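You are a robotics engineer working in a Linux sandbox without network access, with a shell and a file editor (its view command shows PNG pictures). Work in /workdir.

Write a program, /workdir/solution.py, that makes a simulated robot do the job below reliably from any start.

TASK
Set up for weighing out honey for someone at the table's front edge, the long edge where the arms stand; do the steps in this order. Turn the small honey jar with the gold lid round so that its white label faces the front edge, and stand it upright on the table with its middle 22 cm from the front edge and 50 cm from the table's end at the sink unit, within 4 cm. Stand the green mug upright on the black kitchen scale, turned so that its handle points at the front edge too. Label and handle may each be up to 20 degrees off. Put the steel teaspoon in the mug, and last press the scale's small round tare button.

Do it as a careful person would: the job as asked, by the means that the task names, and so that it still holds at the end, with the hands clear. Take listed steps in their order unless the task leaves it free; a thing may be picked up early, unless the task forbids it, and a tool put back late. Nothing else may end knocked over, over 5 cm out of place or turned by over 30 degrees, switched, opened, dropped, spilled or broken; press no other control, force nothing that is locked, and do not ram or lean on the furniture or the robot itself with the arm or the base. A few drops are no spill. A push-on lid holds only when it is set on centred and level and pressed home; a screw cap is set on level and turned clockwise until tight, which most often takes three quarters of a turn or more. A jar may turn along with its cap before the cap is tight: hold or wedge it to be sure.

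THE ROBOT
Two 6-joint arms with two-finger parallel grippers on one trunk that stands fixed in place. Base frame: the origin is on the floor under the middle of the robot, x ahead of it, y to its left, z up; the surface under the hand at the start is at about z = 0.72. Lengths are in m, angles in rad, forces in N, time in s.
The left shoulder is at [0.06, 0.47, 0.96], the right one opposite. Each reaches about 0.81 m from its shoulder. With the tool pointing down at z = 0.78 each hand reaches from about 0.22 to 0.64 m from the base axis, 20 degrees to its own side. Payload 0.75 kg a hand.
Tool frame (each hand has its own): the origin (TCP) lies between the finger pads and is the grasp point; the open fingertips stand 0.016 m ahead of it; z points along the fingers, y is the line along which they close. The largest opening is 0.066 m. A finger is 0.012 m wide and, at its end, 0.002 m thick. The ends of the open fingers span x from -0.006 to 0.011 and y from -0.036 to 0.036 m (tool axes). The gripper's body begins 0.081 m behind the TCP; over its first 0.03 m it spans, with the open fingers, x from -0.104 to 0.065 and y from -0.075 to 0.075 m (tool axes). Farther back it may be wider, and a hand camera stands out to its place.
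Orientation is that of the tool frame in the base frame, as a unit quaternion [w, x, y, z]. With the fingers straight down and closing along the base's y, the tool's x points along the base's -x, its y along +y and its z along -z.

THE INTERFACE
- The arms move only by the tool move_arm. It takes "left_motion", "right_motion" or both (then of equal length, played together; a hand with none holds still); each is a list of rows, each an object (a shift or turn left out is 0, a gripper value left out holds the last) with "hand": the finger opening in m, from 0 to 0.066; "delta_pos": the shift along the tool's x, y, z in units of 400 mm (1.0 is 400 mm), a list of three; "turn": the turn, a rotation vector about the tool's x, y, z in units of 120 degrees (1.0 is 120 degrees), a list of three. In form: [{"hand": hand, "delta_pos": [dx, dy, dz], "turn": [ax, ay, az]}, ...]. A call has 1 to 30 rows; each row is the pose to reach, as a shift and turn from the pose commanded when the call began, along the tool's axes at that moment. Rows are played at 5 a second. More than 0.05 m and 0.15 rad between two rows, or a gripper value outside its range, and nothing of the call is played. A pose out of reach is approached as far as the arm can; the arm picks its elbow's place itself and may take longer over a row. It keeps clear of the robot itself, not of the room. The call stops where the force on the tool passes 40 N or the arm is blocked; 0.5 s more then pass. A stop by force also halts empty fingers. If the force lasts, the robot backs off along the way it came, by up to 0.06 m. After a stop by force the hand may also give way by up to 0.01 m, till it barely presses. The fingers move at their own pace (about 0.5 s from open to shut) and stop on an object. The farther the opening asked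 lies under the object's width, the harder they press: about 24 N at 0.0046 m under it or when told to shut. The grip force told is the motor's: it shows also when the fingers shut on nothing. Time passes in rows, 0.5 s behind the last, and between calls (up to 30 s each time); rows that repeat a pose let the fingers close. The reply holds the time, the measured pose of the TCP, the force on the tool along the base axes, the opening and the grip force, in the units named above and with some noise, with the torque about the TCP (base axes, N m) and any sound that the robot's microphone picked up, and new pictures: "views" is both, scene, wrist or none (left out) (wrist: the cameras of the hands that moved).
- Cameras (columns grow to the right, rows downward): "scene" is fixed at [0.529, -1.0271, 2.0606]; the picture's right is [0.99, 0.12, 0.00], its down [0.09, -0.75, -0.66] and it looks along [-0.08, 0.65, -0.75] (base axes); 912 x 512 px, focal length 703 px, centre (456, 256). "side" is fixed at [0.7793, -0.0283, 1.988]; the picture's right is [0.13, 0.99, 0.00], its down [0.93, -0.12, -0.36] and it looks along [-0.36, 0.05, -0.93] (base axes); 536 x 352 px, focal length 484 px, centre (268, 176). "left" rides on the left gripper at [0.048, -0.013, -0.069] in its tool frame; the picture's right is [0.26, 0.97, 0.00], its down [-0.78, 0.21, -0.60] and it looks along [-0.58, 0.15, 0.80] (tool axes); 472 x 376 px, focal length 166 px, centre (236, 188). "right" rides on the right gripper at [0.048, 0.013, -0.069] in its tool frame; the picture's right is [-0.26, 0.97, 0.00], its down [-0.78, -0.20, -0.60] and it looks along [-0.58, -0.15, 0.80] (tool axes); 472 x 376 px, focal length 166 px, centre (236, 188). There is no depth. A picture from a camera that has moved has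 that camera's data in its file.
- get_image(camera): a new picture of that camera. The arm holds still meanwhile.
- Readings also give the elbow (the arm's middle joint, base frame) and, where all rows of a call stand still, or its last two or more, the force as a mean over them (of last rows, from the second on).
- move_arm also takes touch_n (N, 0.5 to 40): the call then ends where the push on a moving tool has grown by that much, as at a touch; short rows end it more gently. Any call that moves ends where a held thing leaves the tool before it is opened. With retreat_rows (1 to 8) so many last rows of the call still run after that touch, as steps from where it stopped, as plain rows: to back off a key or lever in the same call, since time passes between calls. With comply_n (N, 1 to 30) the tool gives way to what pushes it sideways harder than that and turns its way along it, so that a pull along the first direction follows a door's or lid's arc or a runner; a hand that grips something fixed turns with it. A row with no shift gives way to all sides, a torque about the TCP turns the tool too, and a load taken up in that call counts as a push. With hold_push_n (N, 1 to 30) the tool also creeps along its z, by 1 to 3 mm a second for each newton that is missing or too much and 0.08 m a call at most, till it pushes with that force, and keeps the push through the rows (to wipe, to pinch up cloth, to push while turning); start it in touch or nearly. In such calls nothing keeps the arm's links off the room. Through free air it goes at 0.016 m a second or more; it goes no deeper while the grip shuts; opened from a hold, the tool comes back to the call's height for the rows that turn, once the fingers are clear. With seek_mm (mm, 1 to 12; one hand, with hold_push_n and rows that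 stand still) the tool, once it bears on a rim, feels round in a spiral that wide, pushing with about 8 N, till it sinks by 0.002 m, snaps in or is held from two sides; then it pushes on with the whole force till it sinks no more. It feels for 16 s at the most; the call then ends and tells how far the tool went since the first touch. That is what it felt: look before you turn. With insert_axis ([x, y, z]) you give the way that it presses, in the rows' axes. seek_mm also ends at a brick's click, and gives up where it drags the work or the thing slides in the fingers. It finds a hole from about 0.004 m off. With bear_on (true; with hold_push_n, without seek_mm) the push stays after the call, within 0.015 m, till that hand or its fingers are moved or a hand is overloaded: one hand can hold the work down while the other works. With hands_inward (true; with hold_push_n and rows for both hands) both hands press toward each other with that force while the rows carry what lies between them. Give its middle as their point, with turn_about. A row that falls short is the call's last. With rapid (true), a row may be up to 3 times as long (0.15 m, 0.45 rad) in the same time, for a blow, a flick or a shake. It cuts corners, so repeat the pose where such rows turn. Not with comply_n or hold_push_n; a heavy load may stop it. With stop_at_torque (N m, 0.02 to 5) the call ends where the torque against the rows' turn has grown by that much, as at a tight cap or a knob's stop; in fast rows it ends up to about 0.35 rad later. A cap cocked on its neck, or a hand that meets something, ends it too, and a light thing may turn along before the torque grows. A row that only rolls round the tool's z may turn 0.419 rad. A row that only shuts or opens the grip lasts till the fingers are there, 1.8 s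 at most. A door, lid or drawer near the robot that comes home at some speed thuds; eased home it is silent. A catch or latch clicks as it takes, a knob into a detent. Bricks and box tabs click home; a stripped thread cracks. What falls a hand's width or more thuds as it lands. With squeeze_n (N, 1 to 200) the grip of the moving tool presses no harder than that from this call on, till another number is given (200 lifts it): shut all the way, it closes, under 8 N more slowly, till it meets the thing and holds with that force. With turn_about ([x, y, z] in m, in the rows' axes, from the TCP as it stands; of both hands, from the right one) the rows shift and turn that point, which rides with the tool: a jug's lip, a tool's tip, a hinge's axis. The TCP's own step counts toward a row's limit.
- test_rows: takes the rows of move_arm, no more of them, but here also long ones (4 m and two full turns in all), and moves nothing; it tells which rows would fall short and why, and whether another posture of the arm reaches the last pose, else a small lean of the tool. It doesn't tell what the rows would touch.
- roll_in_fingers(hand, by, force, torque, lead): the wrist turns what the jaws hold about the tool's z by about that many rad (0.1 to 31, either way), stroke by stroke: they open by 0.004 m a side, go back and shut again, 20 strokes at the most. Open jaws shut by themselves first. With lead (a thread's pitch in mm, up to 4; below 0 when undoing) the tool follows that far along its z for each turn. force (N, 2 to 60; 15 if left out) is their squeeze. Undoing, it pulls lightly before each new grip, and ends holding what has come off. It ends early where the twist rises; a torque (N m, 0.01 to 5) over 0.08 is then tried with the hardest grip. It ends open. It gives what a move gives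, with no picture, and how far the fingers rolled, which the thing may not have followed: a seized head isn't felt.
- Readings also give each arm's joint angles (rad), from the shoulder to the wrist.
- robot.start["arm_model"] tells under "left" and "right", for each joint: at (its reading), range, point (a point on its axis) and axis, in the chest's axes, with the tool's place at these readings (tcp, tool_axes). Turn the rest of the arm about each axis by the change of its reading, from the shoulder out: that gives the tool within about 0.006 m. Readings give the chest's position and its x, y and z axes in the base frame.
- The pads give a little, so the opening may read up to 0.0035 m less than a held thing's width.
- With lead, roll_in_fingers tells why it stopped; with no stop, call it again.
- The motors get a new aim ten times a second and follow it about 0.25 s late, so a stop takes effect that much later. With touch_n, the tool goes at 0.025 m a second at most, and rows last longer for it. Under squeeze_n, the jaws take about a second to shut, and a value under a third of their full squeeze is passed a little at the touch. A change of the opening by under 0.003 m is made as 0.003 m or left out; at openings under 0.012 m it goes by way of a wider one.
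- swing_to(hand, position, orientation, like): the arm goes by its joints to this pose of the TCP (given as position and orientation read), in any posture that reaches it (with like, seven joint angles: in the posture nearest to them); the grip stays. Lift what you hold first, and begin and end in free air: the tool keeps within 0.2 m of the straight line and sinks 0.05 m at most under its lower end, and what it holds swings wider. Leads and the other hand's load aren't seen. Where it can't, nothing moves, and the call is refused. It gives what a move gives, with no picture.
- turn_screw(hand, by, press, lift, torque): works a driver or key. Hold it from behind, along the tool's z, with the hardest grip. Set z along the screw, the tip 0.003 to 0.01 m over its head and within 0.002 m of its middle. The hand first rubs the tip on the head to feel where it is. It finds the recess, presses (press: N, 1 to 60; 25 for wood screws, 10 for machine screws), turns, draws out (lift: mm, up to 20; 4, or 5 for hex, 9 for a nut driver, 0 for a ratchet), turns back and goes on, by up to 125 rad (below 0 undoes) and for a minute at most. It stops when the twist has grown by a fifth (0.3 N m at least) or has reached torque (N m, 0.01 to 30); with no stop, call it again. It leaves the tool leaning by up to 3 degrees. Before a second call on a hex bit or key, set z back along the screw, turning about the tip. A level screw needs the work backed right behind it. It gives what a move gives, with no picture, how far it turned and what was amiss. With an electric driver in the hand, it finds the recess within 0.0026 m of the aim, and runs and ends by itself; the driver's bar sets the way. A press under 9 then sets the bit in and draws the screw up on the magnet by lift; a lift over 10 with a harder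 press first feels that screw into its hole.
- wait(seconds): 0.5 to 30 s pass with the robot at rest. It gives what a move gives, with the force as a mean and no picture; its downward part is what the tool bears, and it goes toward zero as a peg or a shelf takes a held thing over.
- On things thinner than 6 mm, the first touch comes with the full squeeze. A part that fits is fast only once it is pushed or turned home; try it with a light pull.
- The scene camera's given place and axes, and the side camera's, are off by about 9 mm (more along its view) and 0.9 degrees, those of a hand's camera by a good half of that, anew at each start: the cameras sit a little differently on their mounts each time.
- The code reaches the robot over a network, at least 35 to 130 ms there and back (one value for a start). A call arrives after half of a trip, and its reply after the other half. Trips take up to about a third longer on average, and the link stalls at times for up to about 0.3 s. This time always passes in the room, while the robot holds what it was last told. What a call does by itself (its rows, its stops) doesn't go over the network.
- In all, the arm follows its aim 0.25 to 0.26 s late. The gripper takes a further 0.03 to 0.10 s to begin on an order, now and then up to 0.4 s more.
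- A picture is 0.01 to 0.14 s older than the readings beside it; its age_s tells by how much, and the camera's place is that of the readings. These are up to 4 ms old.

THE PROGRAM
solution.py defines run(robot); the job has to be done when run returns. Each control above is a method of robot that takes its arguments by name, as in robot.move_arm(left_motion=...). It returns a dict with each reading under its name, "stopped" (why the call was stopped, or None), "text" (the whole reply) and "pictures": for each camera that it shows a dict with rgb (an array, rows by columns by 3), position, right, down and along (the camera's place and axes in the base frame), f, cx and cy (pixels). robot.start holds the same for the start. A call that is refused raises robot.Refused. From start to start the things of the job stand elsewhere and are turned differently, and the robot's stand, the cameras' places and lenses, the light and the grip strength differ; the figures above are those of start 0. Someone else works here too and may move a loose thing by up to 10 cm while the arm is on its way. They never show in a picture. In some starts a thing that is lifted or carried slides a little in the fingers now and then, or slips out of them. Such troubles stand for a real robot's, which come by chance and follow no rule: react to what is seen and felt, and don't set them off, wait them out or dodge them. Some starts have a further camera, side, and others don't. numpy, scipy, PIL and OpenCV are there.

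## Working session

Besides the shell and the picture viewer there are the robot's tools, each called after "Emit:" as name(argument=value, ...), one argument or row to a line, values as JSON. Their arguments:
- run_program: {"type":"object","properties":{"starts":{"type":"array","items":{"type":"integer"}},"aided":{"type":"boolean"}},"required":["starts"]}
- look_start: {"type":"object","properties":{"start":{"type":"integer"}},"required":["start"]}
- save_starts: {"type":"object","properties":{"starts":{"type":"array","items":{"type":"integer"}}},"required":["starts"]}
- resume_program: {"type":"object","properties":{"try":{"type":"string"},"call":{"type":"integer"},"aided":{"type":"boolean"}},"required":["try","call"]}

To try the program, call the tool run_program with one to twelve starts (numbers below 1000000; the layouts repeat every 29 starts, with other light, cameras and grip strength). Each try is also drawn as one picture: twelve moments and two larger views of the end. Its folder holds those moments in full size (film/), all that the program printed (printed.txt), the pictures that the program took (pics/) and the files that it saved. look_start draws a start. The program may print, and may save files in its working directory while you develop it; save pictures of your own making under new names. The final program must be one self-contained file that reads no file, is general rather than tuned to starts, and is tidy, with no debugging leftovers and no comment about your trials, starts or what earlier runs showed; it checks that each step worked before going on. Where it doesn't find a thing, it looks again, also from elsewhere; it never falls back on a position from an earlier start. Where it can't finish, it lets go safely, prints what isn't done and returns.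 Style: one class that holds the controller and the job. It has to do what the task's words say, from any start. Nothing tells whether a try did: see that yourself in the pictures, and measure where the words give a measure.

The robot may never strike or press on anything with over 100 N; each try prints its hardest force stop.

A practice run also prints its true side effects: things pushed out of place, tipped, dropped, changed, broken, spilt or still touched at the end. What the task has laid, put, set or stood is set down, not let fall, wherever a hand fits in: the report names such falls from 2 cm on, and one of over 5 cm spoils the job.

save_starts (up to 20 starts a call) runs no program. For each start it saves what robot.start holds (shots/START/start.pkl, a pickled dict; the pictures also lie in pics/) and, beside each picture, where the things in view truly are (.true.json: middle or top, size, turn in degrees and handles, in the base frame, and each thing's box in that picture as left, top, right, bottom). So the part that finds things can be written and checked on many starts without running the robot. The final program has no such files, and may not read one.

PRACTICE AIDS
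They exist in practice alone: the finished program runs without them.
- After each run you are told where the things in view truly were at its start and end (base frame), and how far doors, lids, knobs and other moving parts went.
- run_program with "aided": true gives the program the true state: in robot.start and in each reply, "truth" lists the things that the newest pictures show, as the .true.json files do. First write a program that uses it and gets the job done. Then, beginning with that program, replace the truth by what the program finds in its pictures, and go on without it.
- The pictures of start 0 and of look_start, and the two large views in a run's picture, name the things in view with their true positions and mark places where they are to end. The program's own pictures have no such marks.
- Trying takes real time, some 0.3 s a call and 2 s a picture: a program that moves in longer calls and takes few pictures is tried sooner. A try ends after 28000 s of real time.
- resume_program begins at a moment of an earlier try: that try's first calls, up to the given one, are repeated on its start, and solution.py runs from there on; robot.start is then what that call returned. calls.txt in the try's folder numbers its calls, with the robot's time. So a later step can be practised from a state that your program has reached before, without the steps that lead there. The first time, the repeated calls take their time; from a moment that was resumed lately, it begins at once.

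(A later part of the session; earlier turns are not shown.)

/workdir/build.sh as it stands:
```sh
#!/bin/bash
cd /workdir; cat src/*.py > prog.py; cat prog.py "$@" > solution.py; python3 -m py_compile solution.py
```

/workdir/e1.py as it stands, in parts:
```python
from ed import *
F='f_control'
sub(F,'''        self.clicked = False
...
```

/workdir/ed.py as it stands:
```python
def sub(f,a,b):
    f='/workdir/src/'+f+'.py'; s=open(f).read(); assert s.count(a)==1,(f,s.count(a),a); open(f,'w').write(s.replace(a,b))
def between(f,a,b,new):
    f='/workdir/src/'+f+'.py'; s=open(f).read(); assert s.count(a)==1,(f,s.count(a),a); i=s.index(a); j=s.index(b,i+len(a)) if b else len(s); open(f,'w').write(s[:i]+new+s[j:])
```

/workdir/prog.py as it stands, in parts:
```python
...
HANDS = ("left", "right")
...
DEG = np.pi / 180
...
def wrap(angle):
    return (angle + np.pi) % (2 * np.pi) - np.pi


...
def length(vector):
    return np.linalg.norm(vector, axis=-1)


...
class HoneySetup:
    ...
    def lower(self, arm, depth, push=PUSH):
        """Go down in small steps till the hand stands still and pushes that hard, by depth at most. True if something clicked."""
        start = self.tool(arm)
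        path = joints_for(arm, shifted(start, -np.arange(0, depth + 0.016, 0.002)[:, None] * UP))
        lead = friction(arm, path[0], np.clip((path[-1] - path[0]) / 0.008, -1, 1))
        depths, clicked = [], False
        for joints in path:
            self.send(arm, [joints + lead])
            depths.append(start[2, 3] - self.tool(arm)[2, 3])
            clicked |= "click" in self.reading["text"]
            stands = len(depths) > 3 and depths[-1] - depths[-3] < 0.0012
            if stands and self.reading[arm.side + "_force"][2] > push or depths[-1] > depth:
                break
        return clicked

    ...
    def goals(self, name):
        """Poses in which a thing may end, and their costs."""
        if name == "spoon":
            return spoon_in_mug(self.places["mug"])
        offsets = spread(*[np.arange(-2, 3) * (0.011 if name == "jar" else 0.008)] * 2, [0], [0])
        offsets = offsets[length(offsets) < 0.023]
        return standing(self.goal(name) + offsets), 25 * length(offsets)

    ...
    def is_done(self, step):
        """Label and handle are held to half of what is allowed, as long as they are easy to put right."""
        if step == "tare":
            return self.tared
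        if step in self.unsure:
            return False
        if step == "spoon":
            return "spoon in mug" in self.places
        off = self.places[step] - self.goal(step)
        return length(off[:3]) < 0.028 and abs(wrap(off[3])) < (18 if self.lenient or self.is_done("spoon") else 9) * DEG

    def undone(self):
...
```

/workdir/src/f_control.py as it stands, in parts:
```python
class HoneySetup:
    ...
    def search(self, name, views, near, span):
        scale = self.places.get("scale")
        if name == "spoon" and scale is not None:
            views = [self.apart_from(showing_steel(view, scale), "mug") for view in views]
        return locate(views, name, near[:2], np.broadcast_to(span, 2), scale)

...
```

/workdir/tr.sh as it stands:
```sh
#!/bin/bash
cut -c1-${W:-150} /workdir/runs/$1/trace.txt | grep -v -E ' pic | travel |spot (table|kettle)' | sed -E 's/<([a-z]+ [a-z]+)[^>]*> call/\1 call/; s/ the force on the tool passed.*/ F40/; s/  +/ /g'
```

```bash
cd /workdir && ./tr.sh 026_start1000 | sed -n '/plan jar/,/plan mug/p' | head -22; cat > t56.py <<'E'
# where slid jars end, against the plan
import glob,re,numpy as np
for p in sorted(glob.glob('runs/0*/trace.txt')):
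    run=p.split('/')[1]
    if run<'014': continue
    cur=None; last=None
    for l in open(p):
        m=re.search(r'(spot|search) jar.*-> \[(.*?)\]',l)
        if m:
            pl=np.array(m[2].split(),float)
            if cur is not None and m[1]=='spot':
                e=pl-cur['end']; d=cur['end'][:2]-cur['from'][:2]; u=d/(np.linalg.norm(d)+1e-6); turn=(cur['end'][3]-cur['from'][3]+180)%360-180; ey=(e[3]+180)%360-180
                if np.linalg.norm(e[:2])>7 or abs(ey)>8: print(run,cur['s'],'way %.0f turn %.0f'%(np.linalg.norm(d),turn),'err along %.0f side %.0f yaw %.0f'%(e[:2]@u,u[0]*e[1]-u[1]*e[0],ey),cur.get('w'))
                else: print('.',end='')
                cur=None
            last=pl
        m=re.search(r'set_down <jar (\w+) tilt (\S+) yaw (\S+) end \[(.*?)\]',l)
        if m and 'TROUBLE' not in l: cur={'s':'%s t%s y%s'%m.groups()[:3],'end':np.array(m[4].split(),float),'from':last}
E
python3 t56.py
```

```text
 116.4 plan jar False -> <jar left tilt 45 yaw 165 end [476.1 73.6 720. 179.4] merit 1.71>
 116.4 make jar left call 62
 116.4 take jar left call 62
 159.6 glance jar left call 65
 161.8 search jar 0.03 -> [581.4 37. 720. 172.5] score 0.49 seen 0.35 doubt 52
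 165.7 line left 0.008 0.0015 miss [-1.4 0.5 0.1] calls 4 w 65.9
 167.3 line left 0.005 0.002 miss [ 0.1 0.9 -0.1] calls 1 w 65.9
 169.8 set_opening left 0.0 w 58.2 f 21.7
 169.8 set_down <jar left tilt 45 yaw 165 end [476.1 73.6 720. 179.4] merit 1.71> call 78
 178.1 lower left 0.022 False tips [488.7 68. 810.1] F [-5.4, 9.6, 12.2] calls 8
 178.1 let_go jar left call 87
 180.6 set_opening left 0.066 w 65.9 f 0.0
 182.5 line left 0.007 miss [3.6 1.1 1.6] calls 1 w 65.9
 182.5 look_again call 90
 182.5 find jar call 90
 195.2 spot jar -> [500.9 62.3 720. 178.5] score 0.57 seen 0.83 doubt 4
 195.2 advance mug call 97
 195.2 plan mug False -> <mug right tilt 0 yaw 180 end [ 469.6 -105.6 738. 179.4] merit 2.00>
014_start1 left t12 y-90 way 84 turn -19 err along 3 side 3 yaw 14 None
014_start15 left t12 y-105 way 90 turn -19 err along -5 side -0 yaw 18 None
..014_start6 right t12 y-45 way 201 turn 158 err along -6 side -5 yaw -9 None
...........017_start12 left t12 y-90 way 102 turn -18 err along -4 side 3 yaw 13 None
..017_start4 left t12 y-180 way 147 turn -169 err along -1 side 3 yaw -9 None
..017_start7 left t12 y165 way 222 turn -79 err along -2 side -1 yaw -10 None
...018_start12 left t12 y-90 way 102 turn -18 err along -3 side -2 yaw 16 None
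.018_start4 left t12 y75 way 106 turn -19 err along 5 side -3 yaw -9 None
..019_start18 left t12 y-180 way 92 turn -19 err along -3 side 2 yaw 16 None
.019_start19 left t12 y-90 way 54 turn -19 err along -2 side -2 yaw 17 None
..020_start21 left t45 y-165 way 204 turn 20 err along -0 side 2 yaw -9 None
020_start22 left t45 y-135 way 187 turn 10 err along -1 side 8 yaw 17 None
.020_start25 left t12 y-165 way 101 turn 41 err along -0 side -2 yaw -8 None
.020_start27 left t45 y-135 way 188 turn 70 err along -5 side 5 yaw 14 None
...021_start12 left t24 y-120 way 104 turn 59 err along -10 side 6 yaw 15 None
.021_start3 left t35 y-135 way 107 turn 73 err along -4 side 5 yaw 14 None
...022_start10 left t12 y-120 way 102 turn -19 err along -0 side 3 yaw 17 None
.......023_start19 left t12 y-120 way 4 turn -19 err along -2 side 1 yaw 18 None
023_start23 left t24 y-120 way 161 turn 84 err along 0 side 2 yaw 15 None
023_start26 left t35 y-135 way 165 turn 22 err along -3 side 0 yaw 14 None
..023_start28 left t35 y15 way 203 turn -174 err along -5 side -7 yaw 3 None
.....025_start15 left t12 y-90 way 90 turn -19 err along -4 side -0 yaw 19 None
025_start16 left t12 y-90 way 88 turn -19 err along 4 side 1 yaw 15 None
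.025_start19 left t12 y-180 way 4 turn -19 err along -1 side 3 yaw 18 None
.....025_start28 left t35 y-0 way 202 turn -159 err along -8 side -5 yaw 1 None
......026_start1000 left t45 y165 way 111 turn 7 err along -27 side 3 yaw -1 None
026_start1001 left t12 y-75 way 93 turn -19 err along 0 side -3 yaw 16 None
026_start1002 left t12 y-90 way 88 turn 146 err along 3 side 2 yaw 18 None
.026_start1004 left t12 y-180 way 92 turn -19 err along -2 side -4 yaw 15 None
026_start1005 left t45 y-90 way 188 turn -69 err along -7 side -10 yaw 3 None
026_start1005 left t12 y60 way 10 turn -19 err along -4 side 2 yaw 15 None
026_start1005 left t12 y45 way 2 turn -19 err along -8 side -5 yaw -3 None
.026_start1007 left t45 y-165 way 200 turn 15 err along -0 side -0 yaw -9 None
```

```bash
cd /workdir && python3 - <<'E'
from ed import *
sub('f_control','''            if stands and self.reading[arm.side + "_force"][2] > push or depths[-1] > depth:
''','''            if self.reading[arm.side + "_force"][2] > push + (0 if stands else 7) or depths[-1] > depth:
''')
sub('f_control','''        return length(off[:3]) < 0.028 and abs(wrap(off[3])) < (18 if self.lenient or self.is_done("spoon") else 9) * DEG
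''','''        far, turned = (0.032, 18 * DEG) if self.lenient or self.is_done("spoon") else (0.025, 9 * DEG)
        return length(off[:3]) < far and abs(wrap(off[3])) < turned
''')
sub('f_control','''"""Label and handle are held to half of what is allowed, as long as they are easy to put right."""''','''"""Jar and mug are held to about half of what is allowed, as long as they are easy to put right."""''')
sub('f_control','offsets = offsets[length(offsets) < 0.023]','offsets = offsets[length(offsets) < 0.02]')
E
./build.sh; cat src/c_views.py; python3 -m pyflakes prog.py 2>/dev/null; awk 'length>135' prog.py | wc -l
```

```text
# ---------------------------------------------------------------- pictures

def blur(image, sigma):
    return cv2.GaussianBlur(np.float32(image), (0, 0), sigma)


def project(view, points, camera=None):
    """Pixels (column, row) of points; far outside the picture for points behind the camera."""
    camera = view.pose if camera is None else camera
    seen = (points - camera[:3, 3]) @ camera[:3, :3]
    return np.where(seen[..., 2:] > 1e-3, view.centre + view.f * seen[..., :2] / np.maximum(seen[..., 2:], 1e-3), -1e4)


def sample(image, pixels):
    """Values of a picture between its pixels; 0 outside."""
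    if image.ndim == 3:
        return np.stack([sample(image[..., k], pixels) for k in range(image.shape[2])], -1)
    return map_coordinates(image, [pixels[..., 1], pixels[..., 0]], order=1, mode="constant")


def level_grid(corner, shape, step, height):
    rows, columns = np.mgrid[:shape[0], :shape[1]]
    return np.stack([corner[0] + rows * step, corner[1] + columns * step, np.full(shape, height)], -1)


def remap(image, pixels):
    return cv2.remap(image, np.clip(pixels, -1e4, 1e4).astype(np.float32), None, cv2.INTER_LINEAR)


def camera_pose(view, error):
    """A camera's true pose. For a hand, error holds joint offsets, a shift of the arm and one of the mount."""
    if view.arm is None:
        return view.mount @ nudge(error)
    return shifted(forward(view.arm, view.joints + error[:6])[0], error[6:9]) @ view.mount @ nudge(error[9:])


def lens(view):
    """A hand camera's pose in the axes of the fingers."""
    return pose(origin=-view.arm.fingers) @ view.mount @ nudge(view.arm.error[9:])


def covered(view, points, camera=None):
    """1 in the pixels that the hull of these points covers, and 0 elsewhere."""
    mask, pixels = np.zeros(view.rgb.shape[:2], np.uint8), project(view, points, camera)
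    if np.abs(pixels).max() < 9000:
        cv2.fillConvexPoly(mask, cv2.convexHull(np.int32(pixels.round())), 1)
    return mask


def clear_of_fingers(view):
    clear = np.ones(view.rgb.shape[:2], np.uint8)
    for hull in on_fingers(FINGER_HULL, view.opening) if view.arm else []:
        clear &= 1 - covered(view, hull, lens(view))
    return cv2.erode(clear, np.ones((5, 5), np.uint8), borderValue=0).astype(np.float32)


def with_layer(view, index, layer):
    layers = view.layers.copy()
    layers[..., index] = layer
    return Record(**{**vars(view), "layers": layers})


def without(view, hull):
    """The view with everything blanked out that lies before or behind these points' hull."""
    return with_layer(view, 3, view.layers[..., 3] * (1 - covered(view, hull)))


def wood_colour(views):
    """The table's colour in one camera: the commonest one among the yellowish points of its top."""
    points = level_grid((0.25, -0.25), (50, 70), 0.01, TABLE).reshape(-1, 3)
    colours = np.vstack([sample(np.dstack([view.rgb, view.layers[..., 3]]), project(view, points)) for view in views])
    colours = colours[colours[:, 3] > 0.5, :3]
    yellow = colours[:, :2].min(1) - colours[:, 2]
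    return np.median(colours[yellow > 0.5 * np.percentile(yellow, 90)], 0)


def colour_layers(view, wood):
    """Light, blue and green, each 0 on the wood whatever the camera's cast, and 1 where no finger hides the room."""
    colour = np.log((blur(view.rgb, 0.6) / wood + 0.06) / 1.06)
    return np.dstack([colour.mean(2), colour[..., 2] - colour[..., :2].mean(2), colour[..., 1] - colour[..., 0],
                      clear_of_fingers(view)])


def strongest_edges(image, pixels, normals, reach):
    """Along each normal, the place where the picture rises most steeply, and by how much."""
    steps = np.arange(-reach - 1, reach + 1.01, 0.2)
    profile = sample(image, pixels[:, None] + steps[:, None] * normals[:, None])
    rise = profile[:, 10:] - profile[:, :-10]
    return pixels + steps[5:-5][rise.argmax(1)][:, None] * normals, rise.max(1)


# ---------------------------------------------------------------- calibration

def find_fingers(views):
    """Points on the fingers' outline, where one hand's pictures show them, and the outline's normals."""
    view = views[0]
    image = blur(np.percentile([each.rgb.mean(2) for each in views], 85, axis=0), 0.7)
    points, along = [], []
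    for side, edge in zip((1, -1), on_fingers(FINGER_EDGE, view.opening)):
        for a, b, shares in zip(edge, edge[1:], (np.linspace(0, 0.9, 12), np.linspace(0.25, 0.75, 5),
                                                 np.linspace(0.1, 1, 14))):
            points += [a + share * (b - a) for share in shares]
            along += [side * (b - a)] * len(shares)
    points, camera = np.array(points), lens(view)
    tangents = project(view, points + 0.01 * np.array(along), camera) - project(view, points, camera)
    normals = tangents[:, ::-1] * [1, -1] / length(tangents)[:, None]
    shifts = np.array(list(product(np.linspace(-0.012, 0.012, 17), np.linspace(-0.012, 0.012, 17),
                                   np.linspace(-0.022, 0.022, 23)))) @ camera[:3, :3].T
    pixels = project(view, points + shifts[:, None], camera)
    contrast = np.minimum(sample(image, pixels + 2 * normals) - sample(image, pixels - 2 * normals), 60)
    edges, rise = strongest_edges(image, pixels[contrast.sum(1).argmax()], normals, 4)
    return points[rise > 15], edges[rise > 15], normals[rise > 15]


def finger_misfit(view, outline, error, shift=0.0):
    points, edges, normals = outline
    return ((project(view, points + shift, view.mount @ nudge(error[9:])) - edges) * normals).sum(1)


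def table_texture(view, grid, only_wood):
    """The table top as this view shows it from above, without slow changes of light, and where that is valid."""
    light, blue, green, usable = cv2.split(view.layers)
    if only_wood:
        wood = (np.abs(blur(blue, 1) + 0.05) < 0.25) & (np.abs(blur(green, 1)) < 0.12) & (light > -1)
        usable *= cv2.erode(np.uint8(wood), np.ones((3, 3), np.uint8))
    pixels, offset = project(view, grid), grid - view.pose[:3, 3]
    valid = (remap(usable, pixels) > 0.95) & (length(offset) ** 2 / -offset[..., 2] / view.f < 0.012)
    image = remap(light if only_wood else light - blue, pixels) * valid
    fine, coarse = (blur(image, sigma) / (blur(valid, sigma) + 1e-6) for sigma in (1.1, 4))
    limit = 0.06 if only_wood else 0.15
    return Record(grid=grid, valid=valid, image=np.clip(fine - coarse, -limit, limit) * valid)


def match_textures(first, second, step, search, half=14):
    """Patches of one texture found in the other: both places on the table, and a 2 x 2 weight."""
    shared = cv2.blur(np.float32(first.valid & second.valid), (2 * half + 1,) * 2) > 0.85
    wide, matches = half + search, []
    for i, j in product(*(range(wide, size - wide, 18 if step < 0.002 else 9) for size in shared.shape)):
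        if not shared[i, j]:
            continue
        score = cv2.matchTemplate(second.image[i - wide:i + wide + 1, j - wide:j + wide + 1],
                                  first.image[i - half:i + half + 1, j - half:j + half + 1], cv2.TM_CCORR_NORMED)
        peak = np.array(np.unravel_index(score.argmax(), score.shape))
        if score.max() < 0.55 or peak.min() == 0 or peak.max() == 2 * search:
            continue
        c = score[peak[0] - 1:peak[0] + 2, peak[1] - 1:peak[1] + 2]
        cross = (c[2, 0] + c[0, 2] - c[0, 0] - c[2, 2]) / 4
        curve = np.array([[2 * c[1, 1] - c[0, 1] - c[2, 1], cross], [cross, 2 * c[1, 1] - c[1, 0] - c[1, 2]]])
        sharpness, directions = np.linalg.eigh(curve)
        if sharpness[0] < 0.003:
            continue
        rest = np.linalg.solve(curve, [(c[2, 1] - c[0, 1]) / 2, (c[1, 2] - c[1, 0]) / 2])
        if np.abs(rest).max() < 1:
            weight = (directions * np.sqrt(sharpness / (1.02 - c[1, 1]))).T * 2 / step
            matches.append((first.grid[i, j], first.grid[i, j] + step * np.append(peak - search + rest, 0), weight))
    return matches


def on_table(cameras, rays):
    """Where rays, given in their cameras' axes, meet the table top."""
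    rays = np.einsum("nij,nj->ni", cameras[:, :3, :3], rays)
    return cameras[:, :2, 3] + rays[:, :2] * ((TABLE - cameras[:, 2, 3]) / rays[:, 2])[:, None]


def adjust_cameras(views, errors, outlines, step, search, only_wood):
    """Change the cameras' errors till the views agree about the table. Gives each camera's count of good matches."""
    grid = np.float32(level_grid((0.15, -0.6), (int(0.85 / step), int(1.25 / step)), step, TABLE))
    textures = [table_texture(view, grid, only_wood) for view in views]
    pairs, rays, weights = [], [], []
    for pair in combinations(range(len(views)), 2):
        for *places, weight in match_textures(textures[pair[0]], textures[pair[1]], step, search):
            pairs.append(pair)
            rays.append([(place - views[k].pose[:3, 3]) @ views[k].pose[:3, :3] for k, place in zip(pair, places)])
            weights.append(weight)
    if not pairs:
        return dict.fromkeys(errors, 0)
    pairs, rays, weights = np.array(pairs), np.array(rays), np.array(weights)
    mount = [0.6 * DEG] * 3 + [0.004, 0.004, 0.009]
    spread = np.concatenate([[0.3 * DEG] * 3 + [3 * DEG] * 3 + [0.007] * 3 + mount if name in HANDS
                             else 1.7 * np.array(mount) for name in errors])
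    cuts = np.cumsum([len(error) for error in errors.values()])[:-1]
    sample_view = {view.name: view for view in views}

    def misfit(numbers):
        trial = dict(zip(errors, np.split(numbers * spread, cuts)))
        cameras = np.array([camera_pose(view, trial[view.name]) for view in views])
        apart = on_table(cameras[pairs[:, 0]], rays[:, 0]) - on_table(cameras[pairs[:, 1]], rays[:, 1])
        fingers = [finger_misfit(sample_view[name], outline, trial[name]) for name, outline in outlines.items()]
        return np.concatenate([np.einsum("nij,nj->ni", weights, apart).ravel(), *fingers])

    numbers = np.concatenate(list(errors.values())) / spread
    for tolerance in np.geomspace(search, 1, 8):
        rest = misfit(numbers)
        slopes = np.array([misfit(numbers + 1e-4 * unit) - rest for unit in np.eye(len(numbers))]) / 1e-4
        trust = 0.1 / (1 + (rest / tolerance) ** 2) ** 2
        trust[2 * len(pairs):] *= 10
        numbers -= np.linalg.solve((slopes * trust) @ slopes.T + np.eye(len(numbers)), (slopes * trust) @ rest + numbers)
    for error, new in zip(errors.values(), np.split(numbers * spread, cuts)):
        error[:] = new
    good = pairs[length(misfit(numbers)[:2 * len(pairs)].reshape(-1, 2)) < 1]
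    return {name: sum(views[k].name == name for k in good.ravel()) for name in errors}
3
```

```bash
cd /workdir && python3 - <<'E'
from ed import *
sub('c_views','''    spread = np.concatenate([[0.3 * DEG] * 3 + [3 * DEG] * 3 + [0.007] * 3 + mount if name in HANDS
                             else 1.7''','''    usual = np.concatenate([[0.3 * DEG] * 3 + [3 * DEG] * 3 + [0.007] * 3 + mount if name in HANDS
                            else 1.7''')
sub('c_views','np.split(numbers * spread, cuts)))\n        cameras','np.split(numbers * usual, cuts)))\n        cameras')
sub('c_views','values())) / spread','values())) / usual')
sub('c_views','np.split(numbers * spread, cuts)):','np.split(numbers * usual, cuts)):')
E
./build.sh; awk 'length>130 {print FILENAME":"FNR": "$0}' src/*.py
```

```text
src/a_head.py:31: SPOON_UNDERSIDE = np.vstack([SPOON_HANDLE - 0.002 * UP, [[-0.02, 0, 0.007], [-0.01, 0, 0.002], [0, 0, 0], [0.01, 0, 0.002], SPOON_TIP]])
src/a_head.py:58: SURVEY = [(0.3, 0.33, 1.09, 0.6, 0.0), (0.33, 0.33, 1.04, -0.1, 0.0), (0.46, 0.30, 1.02, -1.3, 0.1), (0.44, 0.17, 1.0, -2.3, -0.1),
src/a_head.py:59:           (0.50, 0.11, 0.99, -1.0, 0.35), (0.32, 0.05, 1.0, -0.4, 0.0), (0.43, 0.16, 0.98, 0.8, -0.15), (0.43, 0.22, 0.98, 0.1, -0.3)]
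src/a_head.py:61: # For each thing: its mass, the opening to reach for it, the least and greatest width in the grip, and how far the hand stands back.
src/b_geometry.py:71:                   error=np.zeros(15), fingers=np.zeros(3), trim=np.zeros((2, 6)), load=0.0, opening=OPEN, command=None, adrift=True)
src/d_find.py:85:             np.vstack([ridge(SPOON_HANDLE, (0.005 + gap) * Y, UP, 3 * BLUE), edge(SPOON_HANDLE[0] - 0.005 * X, -2 * gap * X, UP, 3 * BLUE),
src/f_control.py:352:             frames = upright_way(np.array([*start[:2], height, start[3]]), np.array([*end[:2, 3], height, start[3] + turn]), bulge)
src/f_control.py:381:         move = None if aside else self.best_move(name, goals, {side: taking[side] + ending[side] for side in HANDS}, name == "spoon")
src/f_control.py:396:         staged = self.best_move(name, stages, {side: (taking[side] + there[side] + onward[:, None]) / 2 - 0.3 for side in HANDS}, False)
src/f_control.py:422:         if found.score < CONVINCING[name] or length(off[:2]) > 0.012 or name != "jar" and abs(wrap(off[3])) > 15 * DEG + found.doubt:
src/f_control.py:541:         if any(spoon_in_likeness(each, mug, scale) > least for each in (views, self.look_around(mug[:3] + 0.06 * UP, 3, 10 * DEG))):
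```

```bash
cd /workdir && ls && cat build.sh && wc -l solution.py && awk 'length>130 {print FILENAME": "FNR": "length}' src/*.py
```

```text
__pycache__
base.py
build.sh
dev_ba.py
dev_common.py
dev_finger.py
dev_finger2.py
dev_model.py
dev_model2.py
dev_pose.py
dev_replay.py
devdrop.py
devgrip.py
devlow.py
devrun.py
e1.py
ed.py
exp1.py
exp2.py
exp3.py
exp4.py
exp5.py
exp6.py
inmug.pkl
inmugf.pkl
label.pkl
pics
prog.py
pv.py
pz.py
runs
shots
sm.sh
solution.py
src
src_v015
start0
t1.py
t10.py
t11.py
t12.py
t13.py
t14.py
t15.py
t16.py
t17.py
t18.py
t19.py
t2.py
t20.py
t21.py
t22.py
t23.py
t24.py
t25.py
t26.py
t27.py
t3.py
t30.py
t31.py
t32.py
t33.py
t34.py
t35.out
t35.py
t36.py
t37.py
t38.py
t39.py
t4.py
t40.py
t41.py
t42.py
t43.py
t44.py
t45.py
t46.py
t47.py
t48.py
t49.py
t5.py
t50.py
t51.py
t52.py
t53.py
t54.py
t55.py
t56.py
t6.py
t7.py
t8.py
t9.out
t9.out2
t9.py
tr.sh
v
#!/bin/bash
cd /workdir; cat src/*.py > prog.py; cat prog.py "$@" > solution.py; python3 -m py_compile solution.py
1458 solution.py
src/a_head.py: 31: 136
src/a_head.py: 58: 131
src/a_head.py: 59: 134
src/a_head.py: 61: 132
src/b_geometry.py: 71: 132
src/d_find.py: 85: 139
src/f_control.py: 352: 131
src/f_control.py: 381: 133
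src/f_control.py: 396: 136
src/f_control.py: 422: 133
src/f_control.py: 541: 132
```

```bash
cd /workdir && for f in src/*.py; do awk -v f=$f 'length>130 {print f":"FNR": "$0}' $f; done; cat sm.sh; cat tr.sh; free -m
```

```text
src/a_head.py:31: SPOON_UNDERSIDE = np.vstack([SPOON_HANDLE - 0.002 * UP, [[-0.02, 0, 0.007], [-0.01, 0, 0.002], [0, 0, 0], [0.01, 0, 0.002], SPOON_TIP]])
src/a_head.py:58: SURVEY = [(0.3, 0.33, 1.09, 0.6, 0.0), (0.33, 0.33, 1.04, -0.1, 0.0), (0.46, 0.30, 1.02, -1.3, 0.1), (0.44, 0.17, 1.0, -2.3, -0.1),
src/a_head.py:59:           (0.50, 0.11, 0.99, -1.0, 0.35), (0.32, 0.05, 1.0, -0.4, 0.0), (0.43, 0.16, 0.98, 0.8, -0.15), (0.43, 0.22, 0.98, 0.1, -0.3)]
src/a_head.py:61: # For each thing: its mass, the opening to reach for it, the least and greatest width in the grip, and how far the hand stands back.
src/b_geometry.py:71:                   error=np.zeros(15), fingers=np.zeros(3), trim=np.zeros((2, 6)), load=0.0, opening=OPEN, command=None, adrift=True)
src/d_find.py:85:             np.vstack([ridge(SPOON_HANDLE, (0.005 + gap) * Y, UP, 3 * BLUE), edge(SPOON_HANDLE[0] - 0.005 * X, -2 * gap * X, UP, 3 * BLUE),
src/f_control.py:352:             frames = upright_way(np.array([*start[:2], height, start[3]]), np.array([*end[:2, 3], height, start[3] + turn]), bulge)
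src/f_control.py:381:         move = None if aside else self.best_move(name, goals, {side: taking[side] + ending[side] for side in HANDS}, name == "spoon")
src/f_control.py:396:         staged = self.best_move(name, stages, {side: (taking[side] + there[side] + onward[:, None]) / 2 - 0.3 for side in HANDS}, False)
src/f_control.py:422:         if found.score < CONVINCING[name] or length(off[:2]) > 0.012 or name != "jar" and abs(wrap(off[3])) > 15 * DEG + found.doubt:
src/f_control.py:541:         if any(spoon_in_likeness(each, mug, scale) > least for each in (views, self.look_around(mug[:3] + 0.06 * UP, 3, 10 * DEG))):
#!/bin/bash
for r in "$@"; do for d in /workdir/runs/$r*; do echo "== $(basename $d)"; grep -E "plan |DEV|STOP|TROUBLE in (make|find|tare|glance|plan|let_go|give_back|travel)|Error|survey" $d/trace.txt | sed -E 's/ the force on the tool passed.*/ F40/; s/  +/ /g; s/; the commanded pose.*//; s/^ //' | cut -c1-${W:-130}; done; done
#!/bin/bash
cut -c1-${W:-150} /workdir/runs/$1/trace.txt | grep -v -E ' pic | travel |spot (table|kettle)' | sed -E 's/<([a-z]+ [a-z]+)[^>]*> call/\1 call/; s/ the force on the tool passed.*/ F40/; s/  +/ /g'
               total        used        free      shared  buff/cache   available
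Mem:            3984         345        3323          13         549        3639
Swap:              0           0           0
```

```bash
cd /workdir && cat src/a_head.py src/b_geometry.py
```

```text
"""Set up for weighing out honey: jar, mug on the scale, spoon in the mug, tare.

Lengths are in m and angles in rad, in the base frame. The arms' readings are degrees off, so
the program first calibrates both arms and all cameras on the grain of the table. Each thing
is then moved in a loop of look, plan, grip, set down and look again.
"""
from contextlib import suppress
from itertools import combinations, cycle, product
from types import SimpleNamespace as Record

import cv2
import numpy as np
from scipy.ndimage import map_coordinates
from scipy.optimize import least_squares
from scipy.spatial.transform import Rotation

TABLE = 0.72
HANDS = ("left", "right")
X, Y, UP = LIGHT, BLUE, GREEN = np.eye(3)
DEG = np.pi / 180

# The things, each in its own axes: z up from its foot, x toward the label, the handle or the spoon's tip.
JAR_RADIUS, JAR_HEIGHT, LABEL_HALF = 0.035, 0.099, 98 * DEG
MUG_RADIUS, MUG_HEIGHT, MUG_FLOOR = 0.039, 0.095, 0.01
MUG_HANDLE = np.array([[48, 0, 81], [56, 0, 80], [64, 0, 74], [69, 0, 64], [69, 0, 52], [64, 0, 40], [56, 0, 30]]) / 1000
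SPOON_HANDLE = np.array([[x, 0, z] for x, z in zip(np.linspace(-0.113, -0.033, 9),
                                                   np.array([2, 2, 2.5, 4, 6, 8, 10, 12, 13]) / 1000)])
KETTLE_HANDLE = np.array([[105, 0, 195], [118, 0, 188], [130, 0, 175], [142, 0, 140], [140, 0, 100]]) / 1000
KETTLE_SWITCH = np.array([0.106, 0, 0.219])
SPOON_TIP, SPOON_GRIP, SPOON_NECK, SPOON_BALANCE = np.array([0.022, 0, 0.009]), -0.086, -0.042, -0.048
SPOON_UNDERSIDE = np.vstack([SPOON_HANDLE - 0.002 * UP, [[-0.02, 0, 0.007], [-0.01, 0, 0.002], [0, 0, 0], [0.01, 0, 0.002], SPOON_TIP]])
SCALE_HALF, SCALE_TOP = np.array([0.11, 0.085, 0]), 0.018
PAN, BUTTON = np.array([0.018, 0, SCALE_TOP]), np.array([-0.086, -0.055, 0.021])
DISPLAY, DISPLAY_HALF = np.array([-0.0865, 0, 0.0185]), np.array([0.0124, 0.0306, 0])

# The gripper in tool axes. For a finger, y counts outward from its pad.
OPEN = 0.066
TIP = np.array([0.004, 0.0, 0.0165])
FINGER_EDGE = np.array([[0.0142, 0.0162, -0.0135], [0.009, 0.0002, 0.0165],
                        [-0.0014, 0.0002, 0.0165], [-0.0156, 0.0041, -0.0235]])
FINGER_HULL = np.vstack([FINGER_EDGE, [[0.018, 0.034, -0.035], [0.02, 0.04, -0.06], [0.02, 0.005, -0.06],
                                       [-0.031, 0.006, -0.066], [-0.045, 0.008, -0.1], [-0.045, 0.045, -0.1]]])
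# Slices of a finger (z, least and greatest x and y), and balls (x, y, z, radius) that cover the gripper's body.
FINGER_SLICES = [(0.0165, -0.002, 0.009, 0, 0.002), (0.001, -0.007, 0.012, 0.002, 0.01), (-0.014, -0.012, 0.014, 0.003, 0.017),
                 (-0.035, -0.02, 0.018, 0.005, 0.034), (-0.06, -0.03, 0.02, 0.005, 0.04)]
BODY = np.array([(x, y, -0.093, 0.016) for x in (-0.018, 0.018) for y in (-0.06, -0.02, 0.02, 0.06)]
                + [(x, y, z, 0.012) for x in (-0.094, -0.06) for y in (-0.012, 0.012) for z in (-0.087, -0.11)]
                + [(0.053, y, z, 0.014) for y in (-0.02, 0.02) for z in (-0.072, -0.1)]
                + [(0, 0, z, 0.04) for z in (-0.135, -0.17, -0.21)])

# How far each joint trails its command, going backward and forward: close in, per m of reach, and per kg m of load.
LAG = np.array([[-4, -5, -12, -4, -7, -5], [4, 2, 6, 4, 1, 5]]) / 1000
LAG_BY_REACH = np.array([[0, -80, 0, 0, 0, 0], [0, -18, 0, 0, 0, 0]]) / 1000
LAG_BY_LOAD = np.array([[0, -103, -80, 0, 0, 0], [0, -39, -25, 0, 0, 0]]) / 1000
MOST_EFFORT = 1.34  # kg m that the shoulder can raise, with the arm's own weight

# Where the left hand looks from at first (x, y, z, yaw, tilt); the right one mirrors it.
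SURVEY = [(0.3, 0.33, 1.09, 0.6, 0.0), (0.33, 0.33, 1.04, -0.1, 0.0), (0.46, 0.30, 1.02, -1.3, 0.1), (0.44, 0.17, 1.0, -2.3, -0.1),
          (0.50, 0.11, 0.99, -1.0, 0.35), (0.32, 0.05, 1.0, -0.4, 0.0), (0.43, 0.16, 0.98, 0.8, -0.15), (0.43, 0.22, 0.98, 0.1, -0.3)]

# For each thing: its mass, the opening to reach for it, the least and greatest width in the grip, and how far the hand stands back.
HANDLING = {"jar": Record(mass=0.5, opening=OPEN, widths=(0.05, 0.064), back=0.045),
            "mug": Record(mass=0.3, opening=0.04, widths=(0.002, 0.012), back=0.06),
            "spoon": Record(mass=0.02, opening=0.024, widths=(0.001, 0.014), back=0.08)}
LIFT = 0.02
INSERT = 0.11
PUSH = 11  # N that tell a touch from the joints' friction
STEPS = {"jar": "turn the jar and stand it in its place", "mug": "stand the mug on the scale",
         "spoon": "put the spoon in the mug", "tare": "press the tare button"}
FIXED, LOOSE = ("table", "kettle", "kettle base"), ("scale", "jar", "mug", "spoon")
JAR_GOAL = np.array([0.22, 0.5, 0])
CONVINCING = {"table": 0.25, "scale": 0.45, "panel": 0.4, "kettle": 0.25, "kettle base": 0.2, "jar": 0.25, "mug": 0.17,
              "spoon": 0.4, "spoon put in": 0.43, "spoon fallen in": 0.55}


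# ---------------------------------------------------------------- geometry and kinematics

def wrap(angle):
    return (angle + np.pi) % (2 * np.pi) - np.pi


def heading(angle):
    """Level unit vectors in the given directions."""
    return np.stack([np.cos(angle), np.sin(angle), np.zeros(np.shape(angle))], -1)


def bearing(vector):
    return np.arctan2(vector[..., 1], vector[..., 0])


def length(vector):
    return np.linalg.norm(vector, axis=-1)


def about(axis, angle):
    """Rotation matrices about the x (0), y (1) or z (2) axis."""
    i, j = (axis + 1) % 3, (axis + 2) % 3
    turn = np.zeros(np.shape(angle) + (3, 3))
    turn[..., axis, axis] = 1
    turn[..., i, i] = turn[..., j, j] = np.cos(angle)
    turn[..., j, i] = np.sin(angle)
    turn[..., i, j] = -np.sin(angle)
    return turn


def pose(axes=np.eye(3), origin=np.zeros(3)):
    result = np.zeros(np.broadcast_shapes(np.shape(axes)[:-2], np.shape(origin)[:-1]) + (4, 4))
    result[..., :3, :3], result[..., :3, 3], result[..., 3, 3] = axes, origin, 1
    return result


def nudge(numbers):
    """The pose made of a rotation vector and a shift."""
    return pose(Rotation.from_rotvec(numbers[:3]).as_matrix(), numbers[3:6])


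def shifted(frame, by):
    return pose(frame[..., :3, :3], frame[..., :3, 3] + by)


def carry(frame, points):
    """Points given in a frame (or in each of many), in the base frame."""
    return np.asarray(points) @ np.swapaxes(frame[..., :3, :3], -1, -2) + frame[..., None, :3, 3]


def rotation_vector(frame):
    return Rotation.from_matrix(frame[..., :3, :3]).as_rotvec()


def tool_pose(tips, yaw, tilt):
    """Fingertips at `tips`, closing level; the hand camera looks toward yaw, and they lean that way by tilt."""
    axes = about(2, yaw) @ about(1, np.pi - tilt)
    return pose(axes, tips - axes @ TIP)


def make_arm(start, side):
    model = start["arm_model"][side]
    shoulder, elbow, wrist = np.array(model["point"])[[1, 3, 5]]
    upper, limits = elbow - shoulder, np.array(model["range"])[[0, 1, 3, 4, 5, 6]]
    limits[2, 0], limits[4, 0] = 0.5, 0.15  # clear of the stretched elbow and the straight wrist
    return Record(side=side, sign=1 if side == "left" else -1, shoulder=shoulder + start["chest position"],
                  links=(length(upper), length(wrist - elbow), length(model["tcp"] - wrist)), limits=limits,
                  rise=np.arcsin(upper[2] / length(upper)) + model["at"][1],
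                  error=np.zeros(15), fingers=np.zeros(3), trim=np.zeros((2, 6)), load=0.0, opening=OPEN, command=None, adrift=True)


def forward(arm, joints):
    """Tool poses at these joint angles, with the elbow's and the wrist's places."""
    q = np.moveaxis(joints, -1, 0)
    upper = about(2, q[0]) @ about(1, q[1] - arm.rise)
    fore = about(2, q[0]) @ about(1, q[1] + q[2] - np.pi / 2)
    axes = fore @ about(0, q[3]) @ about(1, q[4]) @ about(0, q[5]) @ about(1, np.pi / 2)
    elbow = arm.shoulder + arm.links[0] * upper[..., 0]
    wrist = elbow + arm.links[1] * fore[..., 0]
    return pose(axes, wrist + arm.links[2] * axes[..., 2]), elbow, wrist


def inverse(arm, tool):
    """Joint angles for tool poses. Out of reach the elbow comes out straight, beyond its limit."""
    upper, fore, hand = arm.links
    wrist = tool[..., :3, 3] - hand * tool[..., :3, 2] - arm.shoulder
    out, span, yaw = length(wrist[..., :2]), length(wrist), bearing(wrist)
    rise = np.arctan2(wrist[..., 2], out) + np.arccos(
        np.clip((upper ** 2 + span ** 2 - fore ** 2) / (2 * upper * span), -1, 1))
    slope = np.arctan2(wrist[..., 2] - upper * np.sin(rise), out - upper * np.cos(rise))
    rest = about(1, slope) @ about(2, -yaw) @ tool[..., :3, :3] @ about(1, -np.pi / 2)
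    return np.stack([yaw, arm.rise - rise, np.pi / 2 - slope - arm.rise + rise,
                     np.arctan2(rest[..., 1, 0], -rest[..., 2, 0]), np.arccos(np.clip(rest[..., 0, 0], -1, 1)),
                     np.arctan2(rest[..., 0, 1], rest[..., 0, 2])], -1)


def true_pose(arm, joints):
    """Where the tool truly is at these readings, after the calibration."""
    return shifted(forward(arm, joints + arm.error[:6])[0], arm.error[6:9]) @ pose(origin=arm.fingers)


def joints_for(arm, tool):
    """The readings at which the tool truly has these poses."""
    return inverse(arm, shifted(tool @ pose(origin=-arm.fingers), -arm.error[6:9])) - arm.error[:6]


def slack(arm, joints):
    """How far the nearest joint is from its limit."""
    return np.minimum(joints - arm.limits[:, 0], arm.limits[:, 1] - joints).min(-1)


def stretch(joints):
    """How much straighter the elbow is than is good for fine moves."""
    return np.maximum(1.1 - joints[..., 2], 0)


def friction(arm, joints, lead):
    """The command's lead over the joints that moves them backward (-1) or forward (1), or leaves them at rest (0)."""
    tool, elbow, wrist = forward(arm, joints)
    levers = np.zeros(6)
    levers[1:3] = length((tool[:3, 3] - [arm.shoulder, elbow])[:, :2])
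    backward, onward = LAG + arm.trim + length((wrist - arm.shoulder)[:2]) * LAG_BY_REACH + arm.load * levers * LAG_BY_LOAD
    return (onward + backward) / 2 + lead * (onward - backward) / 2


def can_lift(arm, path, mass):
    """Whether the shoulder is strong enough wherever it has to rise, at the start of a path and along it."""
    tool, _, wrist = forward(arm, path)
    effort = 1.5 * length((wrist - arm.shoulder)[:, :2]) + (0.6 + mass) * length((tool[:, :3, 3] - arm.shoulder)[:, :2])
    return effort[np.diff(path[:, 1], prepend=np.inf) < 0].max() < MOST_EFFORT


def on_fingers(points, opening):
    """Points of one finger, on both fingers."""
    return [(points + [0, opening / 2, 0]) * [1, side, 1] for side in (-1, 1)]


def eased(count):
    """Shares of the way from 0 to 1 that start and end gently."""
    share = np.linspace(0, 1, count + 1)[1:]
    return share - 0.6 * np.sin(2 * np.pi * share) / (2 * np.pi)
```

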